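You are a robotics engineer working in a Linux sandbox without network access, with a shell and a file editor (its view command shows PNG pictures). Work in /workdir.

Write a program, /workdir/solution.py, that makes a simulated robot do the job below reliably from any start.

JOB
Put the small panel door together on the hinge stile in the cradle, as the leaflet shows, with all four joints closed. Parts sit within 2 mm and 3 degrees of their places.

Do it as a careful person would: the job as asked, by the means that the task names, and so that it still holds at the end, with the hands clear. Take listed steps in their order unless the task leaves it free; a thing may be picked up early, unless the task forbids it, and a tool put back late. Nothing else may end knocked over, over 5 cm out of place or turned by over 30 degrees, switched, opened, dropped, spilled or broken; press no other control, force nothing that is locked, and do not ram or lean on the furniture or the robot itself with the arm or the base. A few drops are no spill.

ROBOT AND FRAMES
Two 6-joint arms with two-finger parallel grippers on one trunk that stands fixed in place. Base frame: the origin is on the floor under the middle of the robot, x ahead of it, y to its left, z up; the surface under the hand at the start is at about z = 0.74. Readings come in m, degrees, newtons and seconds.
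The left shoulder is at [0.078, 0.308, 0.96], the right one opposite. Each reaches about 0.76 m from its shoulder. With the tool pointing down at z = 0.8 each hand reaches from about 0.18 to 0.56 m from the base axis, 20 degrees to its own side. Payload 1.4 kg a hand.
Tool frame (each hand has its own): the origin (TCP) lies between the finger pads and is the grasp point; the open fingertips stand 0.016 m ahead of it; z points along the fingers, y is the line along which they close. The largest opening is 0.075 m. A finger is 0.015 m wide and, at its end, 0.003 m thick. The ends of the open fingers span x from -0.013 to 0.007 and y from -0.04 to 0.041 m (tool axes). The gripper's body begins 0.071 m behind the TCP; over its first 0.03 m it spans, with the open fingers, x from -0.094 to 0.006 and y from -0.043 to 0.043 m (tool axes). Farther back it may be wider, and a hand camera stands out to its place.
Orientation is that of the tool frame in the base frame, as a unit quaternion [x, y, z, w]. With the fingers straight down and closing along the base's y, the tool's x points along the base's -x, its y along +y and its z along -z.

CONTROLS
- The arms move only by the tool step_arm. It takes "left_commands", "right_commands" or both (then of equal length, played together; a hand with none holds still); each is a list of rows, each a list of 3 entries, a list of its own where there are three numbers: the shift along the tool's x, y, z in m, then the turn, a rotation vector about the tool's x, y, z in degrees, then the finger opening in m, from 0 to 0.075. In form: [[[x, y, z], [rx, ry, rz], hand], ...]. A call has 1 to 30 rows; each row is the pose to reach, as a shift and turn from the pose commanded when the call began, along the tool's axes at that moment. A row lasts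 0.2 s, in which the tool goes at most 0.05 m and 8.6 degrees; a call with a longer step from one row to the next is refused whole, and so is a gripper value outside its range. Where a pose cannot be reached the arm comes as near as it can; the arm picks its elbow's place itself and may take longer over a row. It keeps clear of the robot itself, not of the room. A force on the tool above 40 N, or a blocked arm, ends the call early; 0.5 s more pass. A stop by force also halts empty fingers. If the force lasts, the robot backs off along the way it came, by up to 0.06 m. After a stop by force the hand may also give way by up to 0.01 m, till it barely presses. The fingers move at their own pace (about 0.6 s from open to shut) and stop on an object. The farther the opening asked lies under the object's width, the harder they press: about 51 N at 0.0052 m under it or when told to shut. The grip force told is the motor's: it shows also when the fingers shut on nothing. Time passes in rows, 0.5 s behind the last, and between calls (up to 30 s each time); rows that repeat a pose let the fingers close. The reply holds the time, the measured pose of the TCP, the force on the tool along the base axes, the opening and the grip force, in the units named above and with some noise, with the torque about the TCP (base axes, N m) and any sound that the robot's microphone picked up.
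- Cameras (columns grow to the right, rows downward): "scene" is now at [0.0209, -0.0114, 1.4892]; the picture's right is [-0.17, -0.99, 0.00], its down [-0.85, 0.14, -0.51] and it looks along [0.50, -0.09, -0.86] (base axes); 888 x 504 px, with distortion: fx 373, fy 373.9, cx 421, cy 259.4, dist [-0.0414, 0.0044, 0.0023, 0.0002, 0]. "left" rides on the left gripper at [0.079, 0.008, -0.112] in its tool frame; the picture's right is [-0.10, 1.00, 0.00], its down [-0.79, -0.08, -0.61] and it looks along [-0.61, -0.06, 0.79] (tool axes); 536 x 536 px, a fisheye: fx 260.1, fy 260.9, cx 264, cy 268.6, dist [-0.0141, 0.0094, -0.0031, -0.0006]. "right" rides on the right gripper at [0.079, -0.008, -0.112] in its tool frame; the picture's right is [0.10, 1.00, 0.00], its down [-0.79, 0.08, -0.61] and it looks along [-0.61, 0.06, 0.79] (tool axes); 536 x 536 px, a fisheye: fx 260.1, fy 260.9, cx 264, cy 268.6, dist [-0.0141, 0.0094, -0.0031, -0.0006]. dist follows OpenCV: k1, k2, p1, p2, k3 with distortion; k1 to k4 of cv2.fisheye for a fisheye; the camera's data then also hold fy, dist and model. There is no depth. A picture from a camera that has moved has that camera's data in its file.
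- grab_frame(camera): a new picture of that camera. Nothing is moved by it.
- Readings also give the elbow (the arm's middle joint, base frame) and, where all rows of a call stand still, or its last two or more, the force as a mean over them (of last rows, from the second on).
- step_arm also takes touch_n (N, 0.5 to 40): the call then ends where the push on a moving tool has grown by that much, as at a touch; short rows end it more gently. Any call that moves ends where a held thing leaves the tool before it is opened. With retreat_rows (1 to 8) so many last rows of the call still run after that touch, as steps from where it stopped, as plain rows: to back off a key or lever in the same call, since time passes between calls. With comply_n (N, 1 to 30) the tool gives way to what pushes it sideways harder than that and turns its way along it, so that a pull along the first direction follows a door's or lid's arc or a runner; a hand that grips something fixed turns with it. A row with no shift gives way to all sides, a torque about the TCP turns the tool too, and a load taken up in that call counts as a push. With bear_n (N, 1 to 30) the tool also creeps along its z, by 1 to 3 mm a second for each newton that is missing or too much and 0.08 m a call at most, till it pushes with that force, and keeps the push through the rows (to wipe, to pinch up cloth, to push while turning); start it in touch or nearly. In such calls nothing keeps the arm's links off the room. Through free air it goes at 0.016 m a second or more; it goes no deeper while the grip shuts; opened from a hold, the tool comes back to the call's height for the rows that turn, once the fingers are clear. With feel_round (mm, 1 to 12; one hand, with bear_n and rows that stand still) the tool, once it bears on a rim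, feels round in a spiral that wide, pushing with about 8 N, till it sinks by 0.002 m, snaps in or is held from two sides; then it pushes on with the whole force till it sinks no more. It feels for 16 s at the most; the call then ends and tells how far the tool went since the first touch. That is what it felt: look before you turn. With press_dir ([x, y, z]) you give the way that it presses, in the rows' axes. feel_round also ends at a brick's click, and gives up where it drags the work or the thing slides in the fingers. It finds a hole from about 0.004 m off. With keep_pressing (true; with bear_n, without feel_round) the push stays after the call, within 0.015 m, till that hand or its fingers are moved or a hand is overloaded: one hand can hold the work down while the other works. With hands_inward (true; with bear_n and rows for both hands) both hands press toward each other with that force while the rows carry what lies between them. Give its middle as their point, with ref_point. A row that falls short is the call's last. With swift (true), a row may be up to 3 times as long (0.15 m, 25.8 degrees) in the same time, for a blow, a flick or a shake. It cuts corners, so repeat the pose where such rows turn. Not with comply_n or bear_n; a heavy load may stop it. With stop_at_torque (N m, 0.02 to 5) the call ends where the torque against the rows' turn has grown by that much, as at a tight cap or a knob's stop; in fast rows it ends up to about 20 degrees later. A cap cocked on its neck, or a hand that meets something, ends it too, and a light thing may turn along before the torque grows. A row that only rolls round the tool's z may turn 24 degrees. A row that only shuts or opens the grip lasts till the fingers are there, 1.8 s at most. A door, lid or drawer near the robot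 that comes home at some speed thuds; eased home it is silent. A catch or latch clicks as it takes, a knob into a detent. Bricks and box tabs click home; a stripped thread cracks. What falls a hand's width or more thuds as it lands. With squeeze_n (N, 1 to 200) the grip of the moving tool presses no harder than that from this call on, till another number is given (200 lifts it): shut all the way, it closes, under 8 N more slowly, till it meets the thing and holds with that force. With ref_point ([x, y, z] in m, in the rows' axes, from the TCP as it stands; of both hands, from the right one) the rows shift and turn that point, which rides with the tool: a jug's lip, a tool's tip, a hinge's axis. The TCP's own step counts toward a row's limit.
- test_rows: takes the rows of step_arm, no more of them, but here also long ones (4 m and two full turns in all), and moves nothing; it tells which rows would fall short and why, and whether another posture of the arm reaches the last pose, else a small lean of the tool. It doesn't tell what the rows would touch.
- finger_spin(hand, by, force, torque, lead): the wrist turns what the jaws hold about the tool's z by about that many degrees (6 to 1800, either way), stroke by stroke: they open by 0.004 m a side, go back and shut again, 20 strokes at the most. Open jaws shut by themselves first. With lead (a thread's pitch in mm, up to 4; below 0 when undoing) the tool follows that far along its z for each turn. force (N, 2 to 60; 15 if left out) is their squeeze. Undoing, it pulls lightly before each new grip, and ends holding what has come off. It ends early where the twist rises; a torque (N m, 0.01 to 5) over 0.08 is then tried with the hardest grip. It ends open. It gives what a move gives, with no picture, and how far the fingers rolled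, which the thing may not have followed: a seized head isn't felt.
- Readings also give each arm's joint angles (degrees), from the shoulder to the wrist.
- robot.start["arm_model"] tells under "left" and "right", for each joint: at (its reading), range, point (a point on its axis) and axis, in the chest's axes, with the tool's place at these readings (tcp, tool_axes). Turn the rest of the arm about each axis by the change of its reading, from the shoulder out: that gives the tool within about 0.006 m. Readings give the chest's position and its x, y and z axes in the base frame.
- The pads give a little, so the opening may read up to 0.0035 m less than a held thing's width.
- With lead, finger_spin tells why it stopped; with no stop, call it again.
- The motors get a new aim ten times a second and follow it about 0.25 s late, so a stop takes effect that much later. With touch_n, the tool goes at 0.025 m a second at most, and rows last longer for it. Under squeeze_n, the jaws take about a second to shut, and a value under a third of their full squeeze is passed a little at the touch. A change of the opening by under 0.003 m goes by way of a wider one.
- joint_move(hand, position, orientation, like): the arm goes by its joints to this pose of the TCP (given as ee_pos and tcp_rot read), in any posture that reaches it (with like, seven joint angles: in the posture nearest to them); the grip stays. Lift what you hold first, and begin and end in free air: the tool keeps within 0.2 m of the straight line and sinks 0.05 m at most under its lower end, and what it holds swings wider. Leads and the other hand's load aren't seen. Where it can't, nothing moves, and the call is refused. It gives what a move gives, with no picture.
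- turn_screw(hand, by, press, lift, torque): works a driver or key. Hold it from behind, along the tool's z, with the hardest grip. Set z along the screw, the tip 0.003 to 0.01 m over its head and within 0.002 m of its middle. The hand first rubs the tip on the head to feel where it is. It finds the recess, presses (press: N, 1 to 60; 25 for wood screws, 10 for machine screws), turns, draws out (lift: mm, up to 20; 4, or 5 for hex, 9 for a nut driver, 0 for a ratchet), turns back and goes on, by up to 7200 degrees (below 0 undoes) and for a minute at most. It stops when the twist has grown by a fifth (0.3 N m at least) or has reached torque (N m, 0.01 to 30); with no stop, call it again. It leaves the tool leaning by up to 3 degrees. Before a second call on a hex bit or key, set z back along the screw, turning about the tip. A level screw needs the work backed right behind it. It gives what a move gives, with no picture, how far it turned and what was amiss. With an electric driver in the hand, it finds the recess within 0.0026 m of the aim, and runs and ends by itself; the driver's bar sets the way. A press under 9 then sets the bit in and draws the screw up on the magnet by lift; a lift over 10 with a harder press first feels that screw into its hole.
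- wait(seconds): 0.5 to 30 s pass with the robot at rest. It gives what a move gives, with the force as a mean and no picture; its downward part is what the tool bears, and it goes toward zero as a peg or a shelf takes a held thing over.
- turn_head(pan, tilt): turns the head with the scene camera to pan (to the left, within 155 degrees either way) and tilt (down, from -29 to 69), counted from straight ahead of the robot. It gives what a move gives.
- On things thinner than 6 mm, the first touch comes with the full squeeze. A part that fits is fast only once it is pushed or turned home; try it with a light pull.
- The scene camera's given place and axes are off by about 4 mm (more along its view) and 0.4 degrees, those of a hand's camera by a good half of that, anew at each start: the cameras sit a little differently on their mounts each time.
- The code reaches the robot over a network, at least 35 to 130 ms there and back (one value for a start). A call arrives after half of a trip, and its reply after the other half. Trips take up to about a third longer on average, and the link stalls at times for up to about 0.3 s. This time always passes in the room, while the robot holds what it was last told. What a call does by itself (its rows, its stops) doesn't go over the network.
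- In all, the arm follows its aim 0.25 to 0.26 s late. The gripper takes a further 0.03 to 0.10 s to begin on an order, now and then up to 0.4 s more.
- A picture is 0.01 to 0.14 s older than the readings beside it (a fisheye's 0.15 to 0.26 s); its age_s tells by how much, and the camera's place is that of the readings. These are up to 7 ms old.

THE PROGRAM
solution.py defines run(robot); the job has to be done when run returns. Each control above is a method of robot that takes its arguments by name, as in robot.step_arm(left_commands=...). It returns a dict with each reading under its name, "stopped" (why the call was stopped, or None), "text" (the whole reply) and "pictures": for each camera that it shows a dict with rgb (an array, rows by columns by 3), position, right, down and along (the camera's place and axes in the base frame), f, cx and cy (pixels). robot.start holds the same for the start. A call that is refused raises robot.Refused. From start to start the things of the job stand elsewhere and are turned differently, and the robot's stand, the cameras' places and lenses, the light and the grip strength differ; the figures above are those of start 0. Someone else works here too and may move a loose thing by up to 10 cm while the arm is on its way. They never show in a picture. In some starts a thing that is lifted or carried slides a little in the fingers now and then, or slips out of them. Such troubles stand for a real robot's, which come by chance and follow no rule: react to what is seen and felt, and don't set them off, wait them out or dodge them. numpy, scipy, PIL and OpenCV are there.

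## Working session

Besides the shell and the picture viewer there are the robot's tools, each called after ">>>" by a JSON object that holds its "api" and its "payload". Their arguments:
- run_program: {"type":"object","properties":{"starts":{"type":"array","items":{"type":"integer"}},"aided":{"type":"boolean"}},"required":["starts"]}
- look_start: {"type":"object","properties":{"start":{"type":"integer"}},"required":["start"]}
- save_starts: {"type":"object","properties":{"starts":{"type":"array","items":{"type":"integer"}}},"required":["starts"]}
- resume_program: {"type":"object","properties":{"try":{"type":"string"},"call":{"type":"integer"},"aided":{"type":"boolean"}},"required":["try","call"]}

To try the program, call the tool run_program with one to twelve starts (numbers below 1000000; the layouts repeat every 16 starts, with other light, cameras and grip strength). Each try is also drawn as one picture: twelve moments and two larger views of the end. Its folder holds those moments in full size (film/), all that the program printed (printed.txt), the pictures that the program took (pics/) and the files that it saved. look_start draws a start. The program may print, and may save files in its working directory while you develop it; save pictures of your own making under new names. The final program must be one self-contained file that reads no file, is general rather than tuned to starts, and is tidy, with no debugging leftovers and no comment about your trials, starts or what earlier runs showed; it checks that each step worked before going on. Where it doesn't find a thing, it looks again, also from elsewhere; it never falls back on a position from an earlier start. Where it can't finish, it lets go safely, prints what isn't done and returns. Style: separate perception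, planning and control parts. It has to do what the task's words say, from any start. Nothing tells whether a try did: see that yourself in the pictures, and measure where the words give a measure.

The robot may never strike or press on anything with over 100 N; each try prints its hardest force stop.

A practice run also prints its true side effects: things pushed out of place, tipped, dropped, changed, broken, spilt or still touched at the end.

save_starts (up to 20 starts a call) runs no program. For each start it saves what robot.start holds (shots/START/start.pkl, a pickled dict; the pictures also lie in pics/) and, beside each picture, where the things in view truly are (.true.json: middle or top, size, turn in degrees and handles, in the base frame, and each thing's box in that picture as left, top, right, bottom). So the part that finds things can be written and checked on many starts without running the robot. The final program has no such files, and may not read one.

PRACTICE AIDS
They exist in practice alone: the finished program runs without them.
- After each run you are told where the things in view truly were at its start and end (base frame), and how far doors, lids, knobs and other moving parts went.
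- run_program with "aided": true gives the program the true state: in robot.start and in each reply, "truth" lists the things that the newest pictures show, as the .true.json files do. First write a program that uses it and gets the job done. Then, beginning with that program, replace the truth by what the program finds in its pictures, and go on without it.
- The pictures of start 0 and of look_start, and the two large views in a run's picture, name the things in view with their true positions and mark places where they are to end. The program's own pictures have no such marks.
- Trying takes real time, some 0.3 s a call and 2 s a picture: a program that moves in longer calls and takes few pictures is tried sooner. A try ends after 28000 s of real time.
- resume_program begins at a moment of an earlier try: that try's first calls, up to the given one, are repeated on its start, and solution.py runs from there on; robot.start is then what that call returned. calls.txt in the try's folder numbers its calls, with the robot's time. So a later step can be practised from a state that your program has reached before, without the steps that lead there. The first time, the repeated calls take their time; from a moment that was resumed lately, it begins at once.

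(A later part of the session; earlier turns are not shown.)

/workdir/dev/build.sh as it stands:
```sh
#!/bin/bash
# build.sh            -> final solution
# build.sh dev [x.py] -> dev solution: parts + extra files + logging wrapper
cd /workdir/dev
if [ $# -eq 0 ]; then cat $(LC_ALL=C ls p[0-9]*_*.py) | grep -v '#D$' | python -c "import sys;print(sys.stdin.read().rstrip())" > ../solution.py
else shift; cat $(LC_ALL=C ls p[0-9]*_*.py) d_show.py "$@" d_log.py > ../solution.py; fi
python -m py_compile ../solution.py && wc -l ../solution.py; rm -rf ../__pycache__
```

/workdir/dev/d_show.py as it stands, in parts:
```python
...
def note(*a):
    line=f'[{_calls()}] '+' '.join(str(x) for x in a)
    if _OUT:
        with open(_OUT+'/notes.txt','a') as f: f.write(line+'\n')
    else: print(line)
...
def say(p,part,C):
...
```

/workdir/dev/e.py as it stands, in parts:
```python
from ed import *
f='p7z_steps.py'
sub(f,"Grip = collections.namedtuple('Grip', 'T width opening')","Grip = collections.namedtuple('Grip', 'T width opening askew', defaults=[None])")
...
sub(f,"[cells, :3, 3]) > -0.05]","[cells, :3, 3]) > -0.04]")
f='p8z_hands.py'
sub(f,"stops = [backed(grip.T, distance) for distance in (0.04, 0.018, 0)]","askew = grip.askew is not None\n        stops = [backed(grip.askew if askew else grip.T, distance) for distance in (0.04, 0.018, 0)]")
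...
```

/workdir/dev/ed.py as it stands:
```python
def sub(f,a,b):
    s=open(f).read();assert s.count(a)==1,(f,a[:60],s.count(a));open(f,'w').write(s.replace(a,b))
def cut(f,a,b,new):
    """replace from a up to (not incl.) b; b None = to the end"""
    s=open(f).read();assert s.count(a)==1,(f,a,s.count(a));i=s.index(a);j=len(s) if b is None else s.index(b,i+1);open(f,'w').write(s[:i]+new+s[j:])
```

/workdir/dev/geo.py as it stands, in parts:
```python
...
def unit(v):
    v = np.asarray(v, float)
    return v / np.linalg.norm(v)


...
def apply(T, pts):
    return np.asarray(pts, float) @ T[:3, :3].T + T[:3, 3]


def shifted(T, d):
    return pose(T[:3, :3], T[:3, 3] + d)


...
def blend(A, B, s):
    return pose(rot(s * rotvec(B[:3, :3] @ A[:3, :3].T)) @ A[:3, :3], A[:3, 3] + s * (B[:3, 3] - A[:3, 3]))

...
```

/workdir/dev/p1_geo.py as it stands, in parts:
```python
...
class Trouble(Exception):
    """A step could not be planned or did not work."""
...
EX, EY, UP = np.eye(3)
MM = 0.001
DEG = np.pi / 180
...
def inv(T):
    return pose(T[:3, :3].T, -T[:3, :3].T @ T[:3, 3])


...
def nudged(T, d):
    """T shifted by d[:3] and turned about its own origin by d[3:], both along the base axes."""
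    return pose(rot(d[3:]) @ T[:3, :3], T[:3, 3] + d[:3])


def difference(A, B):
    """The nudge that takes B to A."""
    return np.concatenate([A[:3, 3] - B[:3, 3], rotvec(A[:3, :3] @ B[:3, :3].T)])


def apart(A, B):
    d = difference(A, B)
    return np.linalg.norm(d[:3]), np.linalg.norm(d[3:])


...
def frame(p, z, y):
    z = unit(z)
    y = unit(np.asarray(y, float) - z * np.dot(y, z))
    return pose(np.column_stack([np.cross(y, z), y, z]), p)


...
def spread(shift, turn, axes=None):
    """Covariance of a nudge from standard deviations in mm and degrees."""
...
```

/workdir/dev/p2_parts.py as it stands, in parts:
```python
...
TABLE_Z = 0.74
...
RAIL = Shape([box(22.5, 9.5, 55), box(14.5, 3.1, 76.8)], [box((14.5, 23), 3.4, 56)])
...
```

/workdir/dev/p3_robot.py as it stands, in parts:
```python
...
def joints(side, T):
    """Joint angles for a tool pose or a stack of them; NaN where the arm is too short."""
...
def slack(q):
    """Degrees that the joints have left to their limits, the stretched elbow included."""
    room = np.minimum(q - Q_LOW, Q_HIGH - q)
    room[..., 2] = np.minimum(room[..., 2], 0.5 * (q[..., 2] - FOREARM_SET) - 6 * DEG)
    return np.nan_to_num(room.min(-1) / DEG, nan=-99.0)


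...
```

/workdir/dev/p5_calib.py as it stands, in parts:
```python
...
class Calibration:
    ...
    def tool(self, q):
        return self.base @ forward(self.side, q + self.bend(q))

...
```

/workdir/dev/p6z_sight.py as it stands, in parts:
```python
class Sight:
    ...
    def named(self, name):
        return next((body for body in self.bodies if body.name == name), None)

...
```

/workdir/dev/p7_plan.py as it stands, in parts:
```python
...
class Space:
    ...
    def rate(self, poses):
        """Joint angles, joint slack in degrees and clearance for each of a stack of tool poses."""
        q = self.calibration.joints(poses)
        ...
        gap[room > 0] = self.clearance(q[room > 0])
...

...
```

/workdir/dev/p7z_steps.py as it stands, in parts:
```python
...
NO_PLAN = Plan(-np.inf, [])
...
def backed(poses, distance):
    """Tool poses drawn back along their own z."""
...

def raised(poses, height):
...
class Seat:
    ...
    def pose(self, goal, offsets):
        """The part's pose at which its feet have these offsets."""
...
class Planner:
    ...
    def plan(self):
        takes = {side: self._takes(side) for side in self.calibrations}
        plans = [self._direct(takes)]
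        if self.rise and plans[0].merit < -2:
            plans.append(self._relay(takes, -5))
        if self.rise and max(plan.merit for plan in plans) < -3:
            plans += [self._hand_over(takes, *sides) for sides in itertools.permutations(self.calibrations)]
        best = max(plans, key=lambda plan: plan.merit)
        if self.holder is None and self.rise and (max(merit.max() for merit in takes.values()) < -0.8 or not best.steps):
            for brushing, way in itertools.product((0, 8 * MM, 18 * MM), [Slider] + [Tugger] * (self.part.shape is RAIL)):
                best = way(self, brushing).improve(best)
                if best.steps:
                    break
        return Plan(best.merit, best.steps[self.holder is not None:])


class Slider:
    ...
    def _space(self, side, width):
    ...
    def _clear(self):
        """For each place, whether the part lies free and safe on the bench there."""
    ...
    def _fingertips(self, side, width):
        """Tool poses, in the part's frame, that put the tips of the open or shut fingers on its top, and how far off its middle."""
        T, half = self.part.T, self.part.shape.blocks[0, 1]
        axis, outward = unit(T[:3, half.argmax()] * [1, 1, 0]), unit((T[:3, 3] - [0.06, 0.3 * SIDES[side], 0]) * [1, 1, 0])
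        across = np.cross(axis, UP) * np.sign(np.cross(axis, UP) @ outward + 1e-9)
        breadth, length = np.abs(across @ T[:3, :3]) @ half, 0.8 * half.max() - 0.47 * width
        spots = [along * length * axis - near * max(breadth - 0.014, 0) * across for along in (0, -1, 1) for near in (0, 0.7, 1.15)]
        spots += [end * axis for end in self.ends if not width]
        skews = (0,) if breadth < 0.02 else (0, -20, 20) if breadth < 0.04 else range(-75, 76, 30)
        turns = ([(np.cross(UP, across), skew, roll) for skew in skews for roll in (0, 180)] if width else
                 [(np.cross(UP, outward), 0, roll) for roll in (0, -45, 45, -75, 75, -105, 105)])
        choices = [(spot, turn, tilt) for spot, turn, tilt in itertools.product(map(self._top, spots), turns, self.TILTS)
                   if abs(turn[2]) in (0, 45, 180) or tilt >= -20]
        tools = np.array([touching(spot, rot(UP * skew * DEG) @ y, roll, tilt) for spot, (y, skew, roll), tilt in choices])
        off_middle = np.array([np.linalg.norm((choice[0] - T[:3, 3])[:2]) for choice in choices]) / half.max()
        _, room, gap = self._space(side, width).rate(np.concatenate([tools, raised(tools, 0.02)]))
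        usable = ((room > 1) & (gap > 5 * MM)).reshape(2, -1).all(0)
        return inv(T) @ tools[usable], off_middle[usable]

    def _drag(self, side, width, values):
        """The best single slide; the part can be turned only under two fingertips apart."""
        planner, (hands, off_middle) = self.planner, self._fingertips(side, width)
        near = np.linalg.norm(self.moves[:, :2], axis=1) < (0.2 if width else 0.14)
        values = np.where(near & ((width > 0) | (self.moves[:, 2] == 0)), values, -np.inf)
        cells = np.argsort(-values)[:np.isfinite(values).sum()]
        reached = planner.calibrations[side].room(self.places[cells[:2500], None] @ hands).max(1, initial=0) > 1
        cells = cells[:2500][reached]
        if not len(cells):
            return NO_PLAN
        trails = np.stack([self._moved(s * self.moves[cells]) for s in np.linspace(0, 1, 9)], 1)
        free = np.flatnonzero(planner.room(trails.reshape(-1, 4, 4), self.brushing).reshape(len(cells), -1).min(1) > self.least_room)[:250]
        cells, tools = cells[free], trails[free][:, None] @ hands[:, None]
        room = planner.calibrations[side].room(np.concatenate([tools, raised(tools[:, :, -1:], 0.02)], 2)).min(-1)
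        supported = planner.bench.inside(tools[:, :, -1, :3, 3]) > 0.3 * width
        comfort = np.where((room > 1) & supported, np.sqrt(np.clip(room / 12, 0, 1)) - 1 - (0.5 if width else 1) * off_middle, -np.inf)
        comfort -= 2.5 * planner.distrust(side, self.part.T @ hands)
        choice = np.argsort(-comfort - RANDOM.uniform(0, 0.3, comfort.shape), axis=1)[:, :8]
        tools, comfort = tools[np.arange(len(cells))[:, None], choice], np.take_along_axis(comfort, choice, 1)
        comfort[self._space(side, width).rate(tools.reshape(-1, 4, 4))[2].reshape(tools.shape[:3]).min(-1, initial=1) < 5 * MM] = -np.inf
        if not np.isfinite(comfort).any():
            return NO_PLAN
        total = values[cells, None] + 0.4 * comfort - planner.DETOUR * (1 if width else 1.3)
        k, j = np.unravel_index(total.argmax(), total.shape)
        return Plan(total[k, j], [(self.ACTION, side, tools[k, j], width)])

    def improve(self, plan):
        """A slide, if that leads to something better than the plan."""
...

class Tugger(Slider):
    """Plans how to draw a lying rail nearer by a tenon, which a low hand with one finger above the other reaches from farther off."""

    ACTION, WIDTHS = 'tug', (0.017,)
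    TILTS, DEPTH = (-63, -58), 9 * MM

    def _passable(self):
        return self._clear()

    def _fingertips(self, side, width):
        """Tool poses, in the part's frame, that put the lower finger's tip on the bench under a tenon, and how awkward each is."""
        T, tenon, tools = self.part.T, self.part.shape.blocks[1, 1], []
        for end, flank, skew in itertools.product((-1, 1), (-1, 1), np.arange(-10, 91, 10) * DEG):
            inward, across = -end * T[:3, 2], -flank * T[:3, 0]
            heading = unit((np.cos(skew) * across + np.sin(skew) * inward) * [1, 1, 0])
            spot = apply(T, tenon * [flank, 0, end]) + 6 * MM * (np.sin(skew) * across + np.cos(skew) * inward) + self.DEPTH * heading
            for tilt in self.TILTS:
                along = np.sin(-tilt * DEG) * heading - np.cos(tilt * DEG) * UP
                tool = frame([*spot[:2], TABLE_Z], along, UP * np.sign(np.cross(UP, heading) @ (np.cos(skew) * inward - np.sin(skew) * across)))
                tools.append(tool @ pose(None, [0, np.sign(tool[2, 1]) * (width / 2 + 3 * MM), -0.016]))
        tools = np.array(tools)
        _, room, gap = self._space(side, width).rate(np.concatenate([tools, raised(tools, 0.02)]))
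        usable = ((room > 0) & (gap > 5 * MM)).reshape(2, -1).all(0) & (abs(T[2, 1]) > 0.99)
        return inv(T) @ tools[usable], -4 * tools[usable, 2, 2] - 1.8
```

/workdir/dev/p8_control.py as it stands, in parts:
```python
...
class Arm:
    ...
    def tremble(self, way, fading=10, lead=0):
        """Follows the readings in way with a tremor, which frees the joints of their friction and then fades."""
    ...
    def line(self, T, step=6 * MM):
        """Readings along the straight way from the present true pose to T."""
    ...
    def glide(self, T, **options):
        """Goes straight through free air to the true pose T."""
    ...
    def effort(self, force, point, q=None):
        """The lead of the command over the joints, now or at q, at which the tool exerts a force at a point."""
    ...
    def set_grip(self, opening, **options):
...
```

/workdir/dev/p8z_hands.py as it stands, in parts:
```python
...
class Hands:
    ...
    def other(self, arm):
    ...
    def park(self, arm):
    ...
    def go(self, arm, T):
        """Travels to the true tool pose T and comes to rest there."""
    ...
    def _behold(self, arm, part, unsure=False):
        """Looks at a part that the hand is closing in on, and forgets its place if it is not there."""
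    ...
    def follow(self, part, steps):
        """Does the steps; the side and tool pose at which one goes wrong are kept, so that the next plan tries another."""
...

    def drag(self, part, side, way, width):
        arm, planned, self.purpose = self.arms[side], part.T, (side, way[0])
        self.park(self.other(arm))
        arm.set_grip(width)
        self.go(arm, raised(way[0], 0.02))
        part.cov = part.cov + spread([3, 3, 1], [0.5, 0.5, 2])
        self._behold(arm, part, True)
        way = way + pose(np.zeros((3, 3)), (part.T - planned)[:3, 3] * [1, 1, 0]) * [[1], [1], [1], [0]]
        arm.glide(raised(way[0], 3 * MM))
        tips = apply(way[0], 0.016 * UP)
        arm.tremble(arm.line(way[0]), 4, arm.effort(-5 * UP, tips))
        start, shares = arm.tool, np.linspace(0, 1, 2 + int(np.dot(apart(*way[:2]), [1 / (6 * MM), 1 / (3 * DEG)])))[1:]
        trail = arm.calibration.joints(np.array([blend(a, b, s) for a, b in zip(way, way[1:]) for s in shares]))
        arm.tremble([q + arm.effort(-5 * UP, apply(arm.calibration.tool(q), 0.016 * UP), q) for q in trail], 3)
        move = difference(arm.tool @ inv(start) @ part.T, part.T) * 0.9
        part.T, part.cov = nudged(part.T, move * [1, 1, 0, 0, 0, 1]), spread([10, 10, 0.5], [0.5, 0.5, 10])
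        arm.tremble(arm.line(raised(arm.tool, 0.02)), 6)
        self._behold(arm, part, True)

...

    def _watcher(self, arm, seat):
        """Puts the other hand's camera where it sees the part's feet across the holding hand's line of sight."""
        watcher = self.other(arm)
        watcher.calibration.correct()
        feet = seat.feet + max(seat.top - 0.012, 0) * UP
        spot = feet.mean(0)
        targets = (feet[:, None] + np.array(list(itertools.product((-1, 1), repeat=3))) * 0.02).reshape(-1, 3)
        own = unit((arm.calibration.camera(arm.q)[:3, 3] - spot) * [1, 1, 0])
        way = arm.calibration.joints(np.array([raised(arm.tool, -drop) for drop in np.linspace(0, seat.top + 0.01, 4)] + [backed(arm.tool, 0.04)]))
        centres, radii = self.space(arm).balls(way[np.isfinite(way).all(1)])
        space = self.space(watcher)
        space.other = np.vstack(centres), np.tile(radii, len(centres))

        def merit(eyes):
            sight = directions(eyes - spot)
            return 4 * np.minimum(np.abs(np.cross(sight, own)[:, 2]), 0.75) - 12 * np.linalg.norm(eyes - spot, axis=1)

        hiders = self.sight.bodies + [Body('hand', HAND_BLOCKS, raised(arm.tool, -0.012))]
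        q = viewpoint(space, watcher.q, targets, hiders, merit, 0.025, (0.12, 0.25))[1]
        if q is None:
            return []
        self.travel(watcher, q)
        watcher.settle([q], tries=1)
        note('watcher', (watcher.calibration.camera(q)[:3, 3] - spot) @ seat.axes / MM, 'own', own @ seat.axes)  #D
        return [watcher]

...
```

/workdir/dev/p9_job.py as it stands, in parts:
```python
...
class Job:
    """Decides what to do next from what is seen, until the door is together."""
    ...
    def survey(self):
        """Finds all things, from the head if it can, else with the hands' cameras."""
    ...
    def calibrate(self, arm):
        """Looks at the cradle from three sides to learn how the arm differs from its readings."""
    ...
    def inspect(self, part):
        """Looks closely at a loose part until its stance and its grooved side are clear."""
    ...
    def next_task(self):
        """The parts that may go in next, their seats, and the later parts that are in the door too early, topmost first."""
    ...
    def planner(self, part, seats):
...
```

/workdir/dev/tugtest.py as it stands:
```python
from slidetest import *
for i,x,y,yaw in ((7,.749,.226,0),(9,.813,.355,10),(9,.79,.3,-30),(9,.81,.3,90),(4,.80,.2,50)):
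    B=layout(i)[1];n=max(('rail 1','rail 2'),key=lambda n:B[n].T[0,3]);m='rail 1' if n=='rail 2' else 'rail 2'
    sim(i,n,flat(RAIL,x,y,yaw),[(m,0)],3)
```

```bash
cd /workdir/dev; python - <<'E'
from ed import *
f='p7z_steps.py'
sub(f,"""            for brushing, way in itertools.product((0, 8 * MM, 18 * MM), [Slider] + [Tugger] * (self.part.shape is RAIL)):
                best = way(self, brushing).improve(best)
""","""            methods = [Slider, Tugger] if self.part.shape is RAIL and abs(self.part.T[2, 1]) > 0.99 else [Slider]
            for method, brushing in itertools.product(methods, (0, 8 * MM, 18 * MM)):
                best = method(self, brushing).improve(best)
""")
cut(f,"class Tugger(Slider):",None,'''class Tugger(Slider):
    """Plans how to draw a rail that lies flat nearer by a tenon, which a low hand with one finger above the other reaches from farther off."""

    ACTION, WIDTHS = 'tug', (0.017,)
    SLOPE, BITE = 27 * DEG, 11 * MM

    def _passable(self):
        return self._clear()

    def _fingertips(self, side, width):
        """Tool poses, in the part's frame, that put the lower fingertip on the bench under a tenon's corner, and how askew each is."""
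        T, tenon, tools, askew = self.part.T, self.part.shape.blocks[1, 1], [], []
        for end, flank, skew in itertools.product((-1, 1), (-1, 1), np.arange(0, 91, 7.5) * DEG):
            heading = unit(T[:3, :3] @ [-flank * np.cos(skew), 0, -end * np.sin(skew)] * [1, 1, 0])
            aside = unit(T[:3, :3] @ [flank * np.sin(skew), 0, -end * np.cos(skew)] * [1, 1, 0])
            spot = apply(T, tenon * [flank, 0, end]) + self.BITE * heading + 6 * MM * np.cos(2 * skew) * aside
            upper = np.sign(np.cross(UP, heading) @ aside)
            tip = frame([*spot[:2], TABLE_Z], heading - np.tan(self.SLOPE) * UP, upper * UP)
            tools.append(tip @ pose(None, [0, upper * (width / 2 + 3 * MM), -0.016]))
            askew.append(np.sin(2 * skew))
        return self._usable(side, width, np.array(tools), np.array(askew))


''')
sub(f,"""        _, room, gap = self._space(side, width).rate(np.concatenate([tools, raised(tools, 0.02)]))
        usable = ((room > 1) & (gap > 5 * MM)).reshape(2, -1).all(0)
        return inv(T) @ tools[usable], off_middle[usable]
""",'''        return self._usable(side, width, tools, off_middle)

    def _usable(self, side, width, tools, drawbacks):
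        """Those of the tool poses that the arm can come down to, in the part's frame, with their drawbacks."""
        _, room, gap = self._space(side, width).rate(np.concatenate([tools, raised(tools, 0.02)]))
        usable = ((room > 1) & (gap > 5 * MM)).reshape(2, -1).all(0)
        return inv(self.part.T) @ tools[usable], drawbacks[usable]
''')
sub(f,"planner, (hands, off_middle) =","planner, (hands, drawbacks) =")
sub(f,"(0.5 if width else 1) * off_middle, -np.inf)","(0.5 if width else 1) * drawbacks, -np.inf)")
cut('p8z_hands.py',"    def drag(self","    def _watcher(",'''    def _hover(self, arm, part, T, width):
        """Brings a hand to T, near a lying part, and has it look at the part."""
        self.park(self.other(arm))
        arm.set_grip(width)
        self.go(arm, T)
        part.cov = part.cov + spread([3, 3, 1], [0.5, 0.5, 2])
        self._behold(arm, part, True)

    @staticmethod
    def _sweep(arm, part, way, force):
        """Moves a hand through the tool poses in way, bearing down with the force, and expects the part to follow."""
        start, shares = arm.tool, np.linspace(0, 1, 2 + int(np.dot(apart(*way[:2]), [1 / (6 * MM), 1 / (3 * DEG)])))[1:]
        trail = arm.calibration.joints(np.array([blend(a, b, s) for a, b in zip(way, way[1:]) for s in shares]))
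        if not (arm.calibration.slack(trail) > -4).all():
            raise Trouble(f'the {arm.side} arm cannot reach')
        arm.tremble([q + arm.effort(-force * UP, apply(arm.calibration.tool(q), 0.016 * UP), q) for q in trail], 3)
        move = difference(arm.tool @ inv(start) @ part.T, part.T) * (0.9 if force else 1)
        part.T, part.cov = nudged(part.T, move * [1, 1, 0, 0, 0, 1]), spread([10, 10, 0.5], [0.5, 0.5, 10])

    def drag(self, part, side, way, width):
        """Slides a lying part along the way under the fingertips."""
        arm, planned, self.purpose = self.arms[side], part.T, (side, way[0])
        self._hover(arm, part, raised(way[0], 0.02), width)
        way = pose(None, (part.T - planned)[:3, 3] * [1, 1, 0]) @ way
        arm.glide(raised(way[0], 3 * MM))
        arm.tremble(arm.line(way[0]), 4, arm.effort(-5 * UP, apply(way[0], 0.016 * UP)))
        self._sweep(arm, part, way, 5)
        arm.tremble(arm.line(raised(arm.tool, 0.02)), 6)
        self._behold(arm, part, True)

    def tug(self, part, side, way, width):
        """Works the lower finger under a rail's tenon, pinches that and draws the rail along the way."""
        arm, grip, self.purpose = self.arms[side], inv(part.T) @ way[0], (side, way[0])
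        heading = unit(way[0][:3, 2] * [1, 1, 0])
        self._hover(arm, part, shifted(way[0], 0.02 * UP - 0.028 * heading), width)
        arm.glide(shifted(part.T @ grip, 3 * MM * UP - 0.018 * heading))
        self._behold(arm, part)
        way = pose(None, (part.T @ grip - way[0])[:3, 3]) @ way
        for short in np.arange(15, -1, -3) * MM:  # In short hops, as a fingertip jams when it is pushed along the bench.
            T = shifted(way[0], -short * heading)
            arm.tremble(arm.line(T)[-1:], 8, arm.effort(-1.5 * UP, apply(T, 0.016 * UP)))
            note('tug in', difference(arm.tool, T) / ([MM] * 3 + [DEG] * 3), arm.force, arm.width)  #D
            if difference(T, arm.tool)[:3] @ heading > 5 * MM:
                raise Trouble(f'the {side} arm is held back')
        try:
            arm.set_grip(0, squeeze_n=6)  # A firm pinch would roll the rail out of the fingers.
            note('tug width', arm.width)  #D
            if arm.width < 3 * MM:
                raise Trouble(f'the {side} hand did not get hold of the {part.name}')
            self._sweep(arm, part, raised(way, 2 * MM), 0)
            note('tug end', arm.width, difference(arm.tool, way[-1]) / ([MM] * 3 + [DEG] * 3))  #D
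        finally:
            arm.set_grip(width, squeeze_n=200)
        arm.tremble(arm.line(backed(arm.tool, 0.04)), 6)
        self._behold(arm, part, True)

''')
E
python tugtest.py
cat > x_tug.py <<'E'

_adv=Job.advance
def _a(self):
    if getattr(self,'_n',0)>=1: raise SystemError('test stub: stopped after one step')
    self._n=1
    self.survey()
    self.calibrate(self.arms['left'])
    part=max((b for b in self.sight.bodies if b.shape is RAIL),key=lambda b:b.T[0,3])
    self.inspect(part);part=self.sight.named(part.name)
    parts,seats,_=self.next_task()
    plan=Tugger(self.planner(part,seats),0).improve(NO_PLAN)
    note('PLAN',say(plan,part,self.sight.named('cradle').T), plan.steps and np.degrees(np.arcsin(abs((inv(part.T)@plan.steps[0][2][0])[2,2])/np.cos(27*DEG)-1e-6)))
    self.hands.follow(part,plan.steps)
Job.advance=_a
E
./build.sh dev x_tug.py
```

```text
== 7 rail 2 [0.75 0.23]
    -3.1 drag l by [-105.   90.    0.] tilt 43 w0 1 s
    -1.6 drag l by [-90.  75.   0.] tilt 39 w0.055 2 s
    -0.6 take l w45/73 at[ 0 11 16] tilt0; fit l x0.1 z[ 0 10  0] short 0 0 s
== 9 rail 2 [0.81 0.35]
    -inf  3 s
== 9 rail 2 [0.79 0.3 ]
    -2.7 tug l by [-135.  135.   45.] tilt 63 w0.017 3 s
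    -1.7 drag l by [-120.   75.  -15.] tilt 39 w0.055 2 s
    -0.5 take l w45/73 at[ 0 13  3] tilt22; fit l x0.1 z[ 0  9 -4] short 0 0 s
== 9 rail 2 [0.81 0.3 ]
    -3.9 drag l by [-105.   90.    0.] tilt 43 w0 2 s
    -2.0 take l w45/73 at[  0  12 -52] tilt38; lay [0.43 0.46] 0 s
    -0.5 take l w45/73 at[ 0 11 16] tilt0; fit l x0.1 z[ 0 10  0] short 0 0 s
== 4 rail 1 [0.8 0.2]
    -3.3 tug l by [-90. 120.  30.] tilt 63 w0.017 3 s
    -1.8 take l w45/73 at[  0  11 -21] tilt45; lay [0.43 0.4 ] 0 s
    -0.5 take l w45/73 at[ 0 11 16] tilt0; fit l x0.1 z[ 0 10  0] short 0 0 s
2801 ../solution.py
```

```bash
cd /workdir/dev; python - <<'E'
from ed import *
f='p7z_steps.py'
sub(f,"SLOPE, BITE = 27 * DEG, 11 * MM","SLOPE, BITES = 27 * DEG, (11 * MM, 8 * MM)")
sub(f,"for end, flank, skew in itertools.product((-1, 1), (-1, 1), np.arange(0, 91, 7.5) * DEG):","for end, flank, skew, bite in itertools.product((-1, 1), (-1, 1), np.arange(0, 91, 7.5) * DEG, self.BITES):")
sub(f,"self.BITE * heading","bite * heading")
sub(f,"askew.append(np.sin(2 * skew))","drawbacks.append(np.sin(2 * skew) + 300 * (self.BITES[0] - bite))")
sub(f,"T, tenon, tools, askew = ","T, tenon, tools, drawbacks = ")
sub(f,"np.array(tools), np.array(askew))","np.array(tools), np.array(drawbacks))")
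sub(f,"and how askew each is.","and their drawbacks.")
E
python tugtest.py | grep -A1 ==; ./build.sh dev x_tug.py
```

```text
== 7 rail 2 [0.75 0.23]
    -3.1 drag l by [-105.   90.    0.] tilt 43 w0 1 s
--
== 9 rail 2 [0.81 0.35]
    -3.0 tug l by [-195.  -30.  -30.] tilt 63 w0.017 3 s
--
== 9 rail 2 [0.79 0.3 ]
    -2.8 tug l by [-105.  165.   30.] tilt 63 w0.017 4 s
--
== 9 rail 2 [0.81 0.3 ]
    -4.1 drag l by [-120.   -0.    0.] tilt 43 w0 2 s
--
== 4 rail 1 [0.8 0.2]
    -3.0 tug l by [-165.  105.   30.] tilt 63 w0.017 3 s
2801 ../solution.py
```

>>> {"api": "run_program", "payload": {"starts": [16,20,23,25,31,36], "aided": true}}

```text
start 16: the program ran to its end; ended at 116 s after 44 calls; force stops 0; side effects: none; picture: runs/040_start16/film.png
truly, at the start (base frame, m): door rail middle [0.655, 0.076, 0.749], turned 155.0 degrees; door rail middle [0.364, 0.401, 0.749], turned 28.0 degrees; plywood panel middle [0.542, -0.384, 0.81], turned -14.0 degrees; plain stile middle [0.523, -0.462, 0.78], turned -14.0 degrees; rail rest middle [0.471, 0.221, 0.755], turned -114.0 degrees; hinge stile middle [0.5, -0.11, 0.774], turned -90.0 degrees; panel rest middle [0.533, -0.423, 0.755], turned -14.0 degrees
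truly, at the end (base frame, m): door rail middle [0.603, 0.17, 0.749], turned 137.0 degrees; door rail middle [0.364, 0.401, 0.749], turned 28.0 degrees; plywood panel middle [0.542, -0.384, 0.81], turned -14.0 degrees; plain stile middle [0.523, -0.462, 0.78], turned -14.0 degrees; rail rest middle [0.471, 0.221, 0.755], turned -114.0 degrees; hinge stile middle [0.5, -0.11, 0.774], turned -90.0 degrees; leaflet middle [0.84, -0.075, 0.873], turned -96.0 degrees; panel rest middle [0.533, -0.423, 0.755], turned -14.0 degrees
CRASH SystemError('test stub: stopped after one step') [('run', 2797), ('run', 2672), ('work', 2666), ('attempt', 2628), ('_a', 2766)]
calls 44 cpu 9

start 20: the program ran to its end; ended at 55 s after 21 calls; force stops 0; side effects: none; picture: runs/040_start20/film.png
truly, at the start (base frame, m): door rail middle [0.68, -0.057, 0.749], turned -164.0 degrees; door rail middle [0.556, 0.144, 0.749], turned -101.0 degrees; plywood panel middle [0.516, -0.326, 0.81], turned -14.0 degrees; plain stile middle [0.496, -0.403, 0.78], turned -14.0 degrees; rail rest middle [0.54, 0.23, 0.755], turned -90.0 degrees; panel rest middle [0.506, -0.364, 0.755], turned -14.0 degrees
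truly, at the end (base frame, m): door rail middle [0.68, -0.057, 0.749], turned -164.0 degrees; door rail middle [0.556, 0.144, 0.749], turned -101.0 degrees; plywood panel middle [0.516, -0.326, 0.81], turned -14.0 degrees; plain stile middle [0.496, -0.403, 0.78], turned -14.0 degrees; hinge stile middle [0.55, -0.06, 0.774], turned -90.0 degrees; leaflet middle [0.865, -0.062, 0.873], turned -97.0 degrees; panel rest middle [0.506, -0.364, 0.755], turned -14.0 degrees; rail rest middle [0.54, 0.23, 0.755], turned -90.0 degrees
CRASH SystemError('test stub: stopped after one step') [('run', 2797), ('run', 2672), ('work', 2666), ('attempt', 2628), ('_a', 2766)]
calls 21 cpu 8

start 23: the program ran to its end; ended at 102 s after 41 calls; force stops 0; side effects: none; picture: runs/040_start23/film.png
truly, at the start (base frame, m): door rail middle [0.382, 0.115, 0.749], turned 53.0 degrees; door rail middle [0.661, 0.22, 0.749], turned 169.0 degrees; plywood panel middle [0.453, -0.293, 0.81], turned -24.0 degrees; plain stile middle [0.421, -0.367, 0.78], turned -24.0 degrees; panel rest middle [0.437, -0.33, 0.755], turned -24.0 degrees; rail rest middle [0.49, 0.23, 0.755], turned -90.0 degrees
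truly, at the end (base frame, m): door rail middle [0.382, 0.115, 0.749], turned 53.0 degrees; door rail middle [0.591, 0.34, 0.749], turned -152.0 degrees; plywood panel middle [0.453, -0.293, 0.81], turned -24.0 degrees; plain stile middle [0.421, -0.367, 0.78], turned -24.0 degrees; rail rest middle [0.49, 0.23, 0.755], turned -90.0 degrees; panel rest middle [0.437, -0.33, 0.755], turned -24.0 degrees; hinge stile middle [0.5, -0.06, 0.774], turned -90.0 degrees
CRASH SystemError('test stub: stopped after one step') [('run', 2797), ('run', 2672), ('work', 2666), ('attempt', 2628), ('_a', 2766)]
calls 41 cpu 9

start 25: the program ran to its end; ended at 94 s after 41 calls; force stops 0; side effects: none; picture: runs/040_start25/film.png
truly, at the start (base frame, m): door rail middle [0.732, 0.352, 0.749], turned -160.0 degrees; door rail middle [0.445, 0.149, 0.749], turned 15.0 degrees; plywood panel middle [0.466, -0.186, 0.81], turned 5.0 degrees; plain stile middle [0.473, -0.266, 0.78], turned 5.0 degrees; rail rest middle [0.473, 0.313, 0.755], turned -78.0 degrees; hinge stile middle [0.55, 0.04, 0.774], turned -90.0 degrees; panel rest middle [0.47, -0.226, 0.755], turned 5.0 degrees
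truly, at the end (base frame, m): door rail middle [0.669, 0.383, 0.749], turned -155.0 degrees; door rail middle [0.445, 0.149, 0.749], turned 15.0 degrees; plywood panel middle [0.466, -0.186, 0.81], turned 5.0 degrees; plain stile middle [0.473, -0.266, 0.78], turned 5.0 degrees; rail rest middle [0.473, 0.313, 0.755], turned -78.0 degrees; hinge stile middle [0.55, 0.04, 0.774], turned -90.0 degrees; panel rest middle [0.47, -0.226, 0.755], turned 5.0 degrees
Setback: the left arm was stopped: stopped in row 22 (left hand): the held thing left the tool; the commanded pose is now the measured one.
CRASH SystemError('test stub: stopped after one step') [('run', 2797), ('run', 2672), ('work', 2666), ('attempt', 2628), ('_a', 2766)]
calls 41 cpu 8

start 31: the program ran to its end; ended at 135 s after 54 calls; force stops 0; side effects: none; picture: runs/040_start31/film.png
truly, at the start (base frame, m): door rail middle [0.388, 0.198, 0.749], turned 44.0 degrees; door rail middle [0.633, 0.485, 0.749], turned 3.0 degrees; plywood panel middle [0.466, -0.203, 0.81], turned 23.0 degrees; plain stile middle [0.498, -0.276, 0.78], turned 23.0 degrees; hinge stile middle [0.5, 0.09, 0.774], turned -90.0 degrees; panel rest middle [0.482, -0.239, 0.755], turned 23.0 degrees; rail rest middle [0.49, 0.38, 0.755], turned -90.0 degrees
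truly, at the end (base frame, m): door rail middle [0.388, 0.198, 0.749], turned 44.0 degrees; door rail middle [0.642, 0.329, 0.749], turned -33.0 degrees; plywood panel middle [0.466, -0.203, 0.81], turned 23.0 degrees; plain stile middle [0.498, -0.276, 0.78], turned 23.0 degrees; rail rest middle [0.49, 0.38, 0.755], turned -90.0 degrees; leaflet middle [0.834, 0.145, 0.873], turned -86.0 degrees; hinge stile middle [0.5, 0.09, 0.774], turned -90.0 degrees
CRASH SystemError('test stub: stopped after one step') [('run', 2797), ('run', 2672), ('work', 2666), ('attempt', 2628), ('_a', 2766)]
calls 54 cpu 13

start 36: the program ran to its end; ended at 46 s after 22 calls; force stops 0; side effects: none; picture: runs/040_start36/film.png
truly, at the start (base frame, m): door rail middle [0.68, -0.057, 0.749], turned -164.0 degrees; door rail middle [0.556, 0.144, 0.749], turned -101.0 degrees; plywood panel middle [0.516, -0.326, 0.81], turned -14.0 degrees; plain stile middle [0.496, -0.403, 0.78], turned -14.0 degrees; rail rest middle [0.54, 0.23, 0.755], turned -90.0 degrees; panel rest middle [0.506, -0.364, 0.755], turned -14.0 degrees
truly, at the end (base frame, m): door rail middle [0.68, -0.057, 0.749], turned -164.0 degrees; door rail middle [0.556, 0.144, 0.749], turned -101.0 degrees; plywood panel middle [0.516, -0.326, 0.81], turned -14.0 degrees; plain stile middle [0.496, -0.403, 0.78], turned -14.0 degrees; hinge stile middle [0.55, -0.06, 0.774], turned -90.0 degrees; leaflet middle [0.865, -0.062, 0.873], turned -97.0 degrees; panel rest middle [0.506, -0.364, 0.755], turned -14.0 degrees; rail rest middle [0.54, 0.23, 0.755], turned -90.0 degrees
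CRASH SystemError('test stub: stopped after one step') [('run', 2797), ('run', 2672), ('work', 2666), ('attempt', 2628), ('_a', 2766)]
calls 22 cpu 8
```

```bash
cd /workdir/dev; for d in ../runs/040_*; do echo $d; grep -hE 'PLAN|tug|TROUBLE|STOP' $d/notes.txt | cut -c1-130 | awk '!/tug in/ || (++n%3==0)'; done
```

```text
../runs/040_start16
[25] PLAN -2.5 tug l by [-60. 105. -15.] tilt 63 w0.017 0.05313909660402017
[36] tug in [-2.5  1.  -1.7  0.4  0.7 -0.1] [-2.4  0.   1.6] 0.0174
[39] tug in [-0.1  2.2 -1.8  0.3  0.2  0.2] [-1.9  1.9  0.5] 0.0174
[40] tug width 0.0088
[41] tug end 0.0061 [ 3.4 -1.1  8.5 -0.2 -1.1 -0.2]
../runs/040_start20
[21] PLAN -inf  []
../runs/040_start23
[21] PLAN -1.9 tug l by [-90. 120.  45.] tilt 63 w0.017 0.08548882679888982
[32] tug in [-0.6  2.5 -0.3  0.   0.5  0.3] [-1.7  0.4  2. ] 0.0172
[35] tug in [ 0.9  2.2 -0.1 -0.1 -0.   0.2] [-0.7  1.5  0.7] 0.0172
[36] tug width 0.0078
[38] tug end 0.0058 [ 6.1 -0.1  8.1  0.1 -1.3 -0.3]
../runs/040_start25
[21] PLAN -1.8 tug l by [-150.   60.   15.] tilt 63 w0.017 0.10001712478124285
[31] tug in [-0.7 -1.  -0.9 -0.   0.7 -0. ] [-1.1 -0.2  1.3] 0.0167
[34] tug in [-0.  -0.2 -1.2 -0.1  0.4 -0.1] [-0.4 -0.2  2. ] 0.0167
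[35] tug width 0.0059
[36] STOP stopped in row 22 (left hand): the held thing left the tool; the commanded pose is now the measured one
[37] TROUBLE the left arm was stopped: stopped in row 22 (left hand): the held thing left the tool; the commanded pose is now the 
../runs/040_start31
[34] PLAN -1.8 tug l by [ 15. -90. -30.] tilt 63 w0.017 0.12677443099523913
[45] tug in [-0.8  3.6  1.3  0.3 -0.5  0.3] [-1.9  0.8  2.5] 0.0167
[48] tug in [ 0.2  1.7  1.5  0.4 -0.3  0.1] [-1.8 -0.4  2.2] 0.0168
[49] tug width 0.0058
[51] tug end 0.0057 [ 5.4  3.8 11.3  0.7 -1.6  0.2]
../runs/040_start36
[22] PLAN -inf  []
```

```bash
cd /workdir/dev; python - <<'E'
from ed import *
sub('p8z_hands.py',"self._sweep(arm, part, raised(way, 2 * MM), 0)","self._sweep(arm, part, way, 0)")
E
mkdir -p bak/f2; cp p[0-9]*_*.py bak/f2/; ./build.sh dev; df -h /workdir | tail -1; du -sh ../runs
```

```text
2787 ../solution.py
/dev/vda        252G   20G   62G  25% /
19G	../runs
```

>>> {"api": "run_program", "payload": {"starts": [272,273,274,275,276,279,281,282,284,286,287,280], "aided": true}}

```text
start 272: the program ran to its end; ended at 684 s after 310 calls; force stops 0; side effects: none; picture: runs/041_start272/film.png
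truly, at the start (base frame, m): door rail middle [0.655, 0.076, 0.749], turned 155.0 degrees; door rail middle [0.364, 0.401, 0.749], turned 28.0 degrees; plywood panel middle [0.542, -0.384, 0.81], turned -14.0 degrees; plain stile middle [0.523, -0.462, 0.78], turned -14.0 degrees; rail rest middle [0.471, 0.221, 0.755], turned -114.0 degrees; panel rest middle [0.533, -0.423, 0.755], turned -14.0 degrees
truly, at the end (base frame, m): door rail middle [0.5, 0.007, 0.852], turned -90.0 degrees; door rail middle [0.5, -0.228, 0.852], turned 90.0 degrees; plywood panel middle [0.5, -0.111, 0.851], turned 90.0 degrees; plain stile middle [0.5, -0.111, 0.929], turned 90.0 degrees; panel rest middle [0.533, -0.423, 0.755], turned -14.0 degrees; rail rest middle [0.471, 0.221, 0.755], turned -114.0 degrees
The door is together and its joints are closed.
calls 310 cpu 44

start 273: the program ran to its end; ended at 675 s after 309 calls; force stops 0; side effects: none; picture: runs/041_start273/film.png
truly, at the start (base frame, m): door rail middle [0.545, 0.22, 0.782], turned -16.0 degrees; door rail middle [0.438, 0.007, 0.749], turned -20.0 degrees; plywood panel middle [0.544, -0.199, 0.81], turned -6.0 degrees; plain stile middle [0.535, -0.278, 0.78], turned -6.0 degrees; panel rest middle [0.54, -0.238, 0.755], turned -6.0 degrees; hinge stile middle [0.55, 0.039, 0.774], turned -90.0 degrees; rail rest middle [0.54, 0.33, 0.755], turned -90.0 degrees
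truly, at the end (base frame, m): door rail middle [0.55, 0.157, 0.852], turned -90.0 degrees; door rail middle [0.55, -0.078, 0.852], turned 90.0 degrees; plywood panel middle [0.55, 0.039, 0.851], turned 90.0 degrees; plain stile middle [0.55, 0.04, 0.929], turned 90.0 degrees; rail rest middle [0.54, 0.33, 0.755], turned -90.0 degrees
solution.py:2749: RuntimeWarning: invalid value encountered in arccos
  else: o+=s[0]+' '+s[1][0]+f' by {difference(s[2][-1]@inv(s[2][0])@part.T,part.T)[[0,1,5]]/[MM,MM,DEG]} tilt {np.degrees(np.arccos(-s[2][0][2,2])):.0f} w{s[3]}'
The door is together and its joints are closed.
calls 309 cpu 48

start 274: the program ran to its end; ended at 607 s after 294 calls; force stops 0; side effects: none; picture: runs/041_start274/film.png
truly, at the start (base frame, m): door rail middle [0.385, -0.033, 0.749], turned -155.0 degrees; door rail middle [0.383, 0.143, 0.749], turned 64.0 degrees; plywood panel middle [0.507, -0.312, 0.81], turned -5.0 degrees; plain stile middle [0.5, -0.392, 0.78], turned -5.0 degrees; rail rest middle [0.49, 0.23, 0.755], turned -90.0 degrees; panel rest middle [0.504, -0.352, 0.755], turned -5.0 degrees
truly, at the end (base frame, m): door rail middle [0.5, 0.057, 0.852], turned -90.0 degrees; door rail middle [0.5, -0.178, 0.852], turned 90.0 degrees; plywood panel middle [0.5, -0.061, 0.851], turned 90.0 degrees; plain stile middle [0.5, -0.061, 0.929], turned 90.0 degrees; panel rest middle [0.504, -0.352, 0.755], turned -5.0 degrees
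The door is together and its joints are closed.
calls 294 cpu 41

start 275: the program ran to its end; ended at 925 s after 422 calls; force stops 0; side effects: none; picture: runs/041_start275/film.png
truly, at the start (base frame, m): door rail middle [0.444, 0.265, 0.749], turned 42.0 degrees; door rail middle [0.618, 0.142, 0.817], turned 143.0 degrees; plywood panel middle [0.482, -0.287, 0.81], turned 7.0 degrees; plain stile middle [0.493, -0.366, 0.78], turned 7.0 degrees; hinge stile middle [0.55, -0.01, 0.774], turned -90.0 degrees; panel rest middle [0.488, -0.326, 0.755], turned 7.0 degrees; rail rest middle [0.577, 0.269, 0.755], turned -91.0 degrees
truly, at the end (base frame, m): door rail middle [0.55, -0.128, 0.852], turned 90.0 degrees; door rail middle [0.55, 0.107, 0.852], turned -90.0 degrees; plywood panel middle [0.55, -0.011, 0.851], turned 90.0 degrees; plain stile middle [0.55, -0.011, 0.929], turned 90.0 degrees; panel rest middle [0.487, -0.326, 0.755], turned 8.0 degrees
Setback: the rail 2 is not where it was put.
The door is together and its joints are closed.
calls 422 cpu 59

start 276: the program ran to its end; ended at 953 s after 415 calls; force stops 0; side effects: none; picture: runs/041_start276/film.png
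truly, at the start (base frame, m): door rail middle [0.68, -0.057, 0.749], turned -164.0 degrees; door rail middle [0.556, 0.144, 0.749], turned -101.0 degrees; plywood panel middle [0.516, -0.326, 0.81], turned -14.0 degrees; plain stile middle [0.496, -0.403, 0.78], turned -14.0 degrees; rail rest middle [0.54, 0.23, 0.755], turned -90.0 degrees; panel rest middle [0.506, -0.364, 0.755], turned -14.0 degrees
truly, at the end (base frame, m): door rail middle [0.55, 0.058, 0.852], turned -90.0 degrees; door rail middle [0.55, -0.177, 0.852], turned 90.0 degrees; plywood panel middle [0.55, -0.059, 0.851], turned -90.0 degrees; plain stile middle [0.55, -0.059, 0.929], turned 90.0 degrees; panel rest middle [0.506, -0.363, 0.755], turned -16.0 degrees
The door is together and its joints are closed.
calls 415 cpu 58

start 279: the program ran to its end; ended at 688 s after 310 calls; force stops 0; side effects: none; picture: runs/041_start279/film.png
truly, at the start (base frame, m): door rail middle [0.382, 0.115, 0.749], turned 53.0 degrees; door rail middle [0.661, 0.22, 0.749], turned 169.0 degrees; plywood panel middle [0.453, -0.293, 0.81], turned -24.0 degrees; plain stile middle [0.421, -0.367, 0.78], turned -24.0 degrees; hinge stile middle [0.5, -0.06, 0.774], turned -90.0 degrees; rail rest middle [0.49, 0.23, 0.755], turned -90.0 degrees; panel rest middle [0.437, -0.33, 0.755], turned -24.0 degrees
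truly, at the end (base frame, m): door rail middle [0.5, 0.058, 0.852], turned -90.0 degrees; door rail middle [0.5, -0.177, 0.852], turned 90.0 degrees; plywood panel middle [0.5, -0.06, 0.851], turned -90.0 degrees; plain stile middle [0.5, -0.06, 0.929], turned 90.0 degrees; panel rest middle [0.437, -0.33, 0.755], turned -24.0 degrees
The door is together and its joints are closed.
calls 310 cpu 48

start 281: the program ran to its end; ended at 698 s after 324 calls; force stops 0; side effects: none; picture: runs/041_start281/film.png
truly, at the start (base frame, m): door rail middle [0.731, 0.353, 0.749], turned -160.0 degrees; door rail middle [0.445, 0.149, 0.749], turned 15.0 degrees; plywood panel middle [0.466, -0.186, 0.81], turned 5.0 degrees; plain stile middle [0.473, -0.266, 0.78], turned 5.0 degrees; rail rest middle [0.472, 0.313, 0.755], turned -78.0 degrees; panel rest middle [0.47, -0.226, 0.755], turned 5.0 degrees
truly, at the end (base frame, m): door rail middle [0.55, 0.157, 0.852], turned -90.0 degrees; door rail middle [0.55, -0.078, 0.852], turned 90.0 degrees; plywood panel middle [0.55, 0.04, 0.851], turned -90.0 degrees; plain stile middle [0.55, 0.039, 0.929], turned 90.0 degrees; rail rest middle [0.472, 0.313, 0.755], turned -78.0 degrees; panel rest middle [0.47, -0.226, 0.755], turned 5.0 degrees
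The door is together and its joints are closed.
calls 324 cpu 43

start 282: the program ran to its end; ended at 822 s after 351 calls; force stops 0; side effects: none; picture: runs/041_start282/film.png
truly, at the start (base frame, m): door rail middle [0.604, 0.14, 0.762], turned 67.0 degrees; door rail middle [0.373, -0.05, 0.749], turned -128.0 degrees; plywood panel middle [0.522, -0.281, 0.81], turned -22.0 degrees; plain stile middle [0.492, -0.355, 0.78], turned -22.0 degrees; hinge stile middle [0.5, -0.01, 0.774], turned -90.0 degrees; panel rest middle [0.507, -0.318, 0.755], turned -22.0 degrees; rail rest middle [0.534, 0.3, 0.755], turned -87.0 degrees
truly, at the end (base frame, m): door rail middle [0.5, 0.107, 0.852], turned -90.0 degrees; door rail middle [0.5, -0.128, 0.852], turned 90.0 degrees; plywood panel middle [0.5, -0.01, 0.851], turned 90.0 degrees; plain stile middle [0.5, -0.01, 0.929], turned 90.0 degrees; panel rest middle [0.507, -0.317, 0.755], turned -22.0 degrees
Setback: the rail 1 was lost from sight.
Setback: the rail 2 is not where it was.
The door is together and its joints are closed.
calls 351 cpu 55

start 284: the program ran to its end; ended at 818 s after 379 calls; force stops 0; side effects: none; picture: runs/041_start284/film.png
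truly, at the start (base frame, m): door rail middle [0.46, 0.025, 0.749], turned 152.0 degrees; door rail middle [0.67, -0.09, 0.774], turned 99.0 degrees; plywood panel middle [0.51, -0.359, 0.81], turned 28.0 degrees; plain stile middle [0.548, -0.43, 0.78], turned 28.0 degrees; panel rest middle [0.529, -0.395, 0.755], turned 28.0 degrees; hinge stile middle [0.6, -0.06, 0.774], turned -90.0 degrees; rail rest middle [0.59, 0.23, 0.755], turned -90.0 degrees
truly, at the end (base frame, m): door rail middle [0.6, -0.178, 0.852], turned 90.0 degrees; door rail middle [0.6, 0.058, 0.852], turned -90.0 degrees; plywood panel middle [0.6, -0.061, 0.851], turned 90.0 degrees; plain stile middle [0.6, -0.06, 0.929], turned 90.0 degrees; panel rest middle [0.528, -0.394, 0.755], turned 29.0 degrees
The door is together and its joints are closed.
calls 379 cpu 47

start 286: the program ran to its end; ended at 636 s after 304 calls; force stops 0; side effects: none; picture: runs/041_start286/film.png
truly, at the start (base frame, m): door rail middle [0.4, 0.299, 0.762], turned 29.0 degrees; door rail middle [0.384, 0.207, 0.749], turned 8.0 degrees; plywood panel middle [0.434, -0.19, 0.81], turned 12.0 degrees; plain stile middle [0.45, -0.268, 0.78], turned 12.0 degrees; hinge stile middle [0.5, 0.09, 0.774], turned -90.0 degrees; panel rest middle [0.442, -0.229, 0.755], turned 12.0 degrees; rail rest middle [0.49, 0.38, 0.755], turned -90.0 degrees
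truly, at the end (base frame, m): door rail middle [0.5, 0.207, 0.852], turned -90.0 degrees; door rail middle [0.5, -0.028, 0.852], turned 90.0 degrees; plywood panel middle [0.5, 0.089, 0.851], turned 90.0 degrees; plain stile middle [0.5, 0.089, 0.929], turned 90.0 degrees; rail rest middle [0.49, 0.38, 0.755], turned -90.0 degrees; panel rest middle [0.442, -0.23, 0.755], turned 12.0 degrees
The door is together and its joints are closed.
calls 304 cpu 42

start 287: the program ran to its end; ended at 678 s after 320 calls; force stops 0; side effects: none; picture: runs/041_start287/film.png
truly, at the start (base frame, m): door rail middle [0.388, 0.199, 0.749], turned 44.0 degrees; door rail middle [0.632, 0.486, 0.749], turned 3.0 degrees; plywood panel middle [0.466, -0.203, 0.81], turned 23.0 degrees; plain stile middle [0.498, -0.276, 0.78], turned 23.0 degrees; hinge stile middle [0.5, 0.09, 0.774], turned -90.0 degrees; rail rest middle [0.49, 0.38, 0.755], turned -90.0 degrees; panel rest middle [0.482, -0.239, 0.755], turned 23.0 degrees
truly, at the end (base frame, m): door rail middle [0.5, -0.028, 0.852], turned 90.0 degrees; door rail middle [0.5, 0.207, 0.852], turned -90.0 degrees; plywood panel middle [0.5, 0.089, 0.851], turned 90.0 degrees; plain stile middle [0.5, 0.09, 0.929], turned 90.0 degrees; rail rest middle [0.49, 0.38, 0.755], turned -90.0 degrees; panel rest middle [0.482, -0.239, 0.755], turned 23.0 degrees
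The door is together and its joints are closed.
calls 320 cpu 52

start 280: the program ran to its end; ended at 941 s after 411 calls; force stops 0; side effects: none; picture: runs/041_start280/film.png
truly, at the start (base frame, m): door rail middle [0.581, 0.143, 0.749], turned -140.0 degrees; door rail middle [0.57, 0.166, 0.768], turned -43.0 degrees; plywood panel middle [0.465, -0.202, 0.81], turned -74.0 degrees; plain stile middle [0.388, -0.224, 0.78], turned -74.0 degrees; brass door pull middle [-0.011, -0.633, 0.754], turned -40.0 degrees; panel rest middle [0.427, -0.213, 0.755], turned -74.0 degrees
truly, at the end (base frame, m): door rail middle [0.712, 0.076, 0.852], turned -135.0 degrees; door rail middle [0.546, -0.09, 0.852], turned 45.0 degrees; plywood panel middle [0.629, -0.007, 0.851], turned -135.0 degrees; plain stile middle [0.63, -0.007, 0.929], turned 45.0 degrees; brass door pull middle [-0.011, -0.633, 0.754], turned -40.0 degrees; panel rest middle [0.426, -0.213, 0.755], turned -73.0 degrees; cardboard tray left inner wall middle [-0.097, -0.733, 0.741], turned to 0.0 degrees (shut 90.0, open 0.0)
truly, parts that move: cardboard tray left inner wall turns from 90 (shut) to 0 (open) degrees: 0 at the start, 0 to 0 on the way, 0 at the end
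Setback: the rail 2 is not where it was.
The door is together and its joints are closed.
calls 411 cpu 52
```

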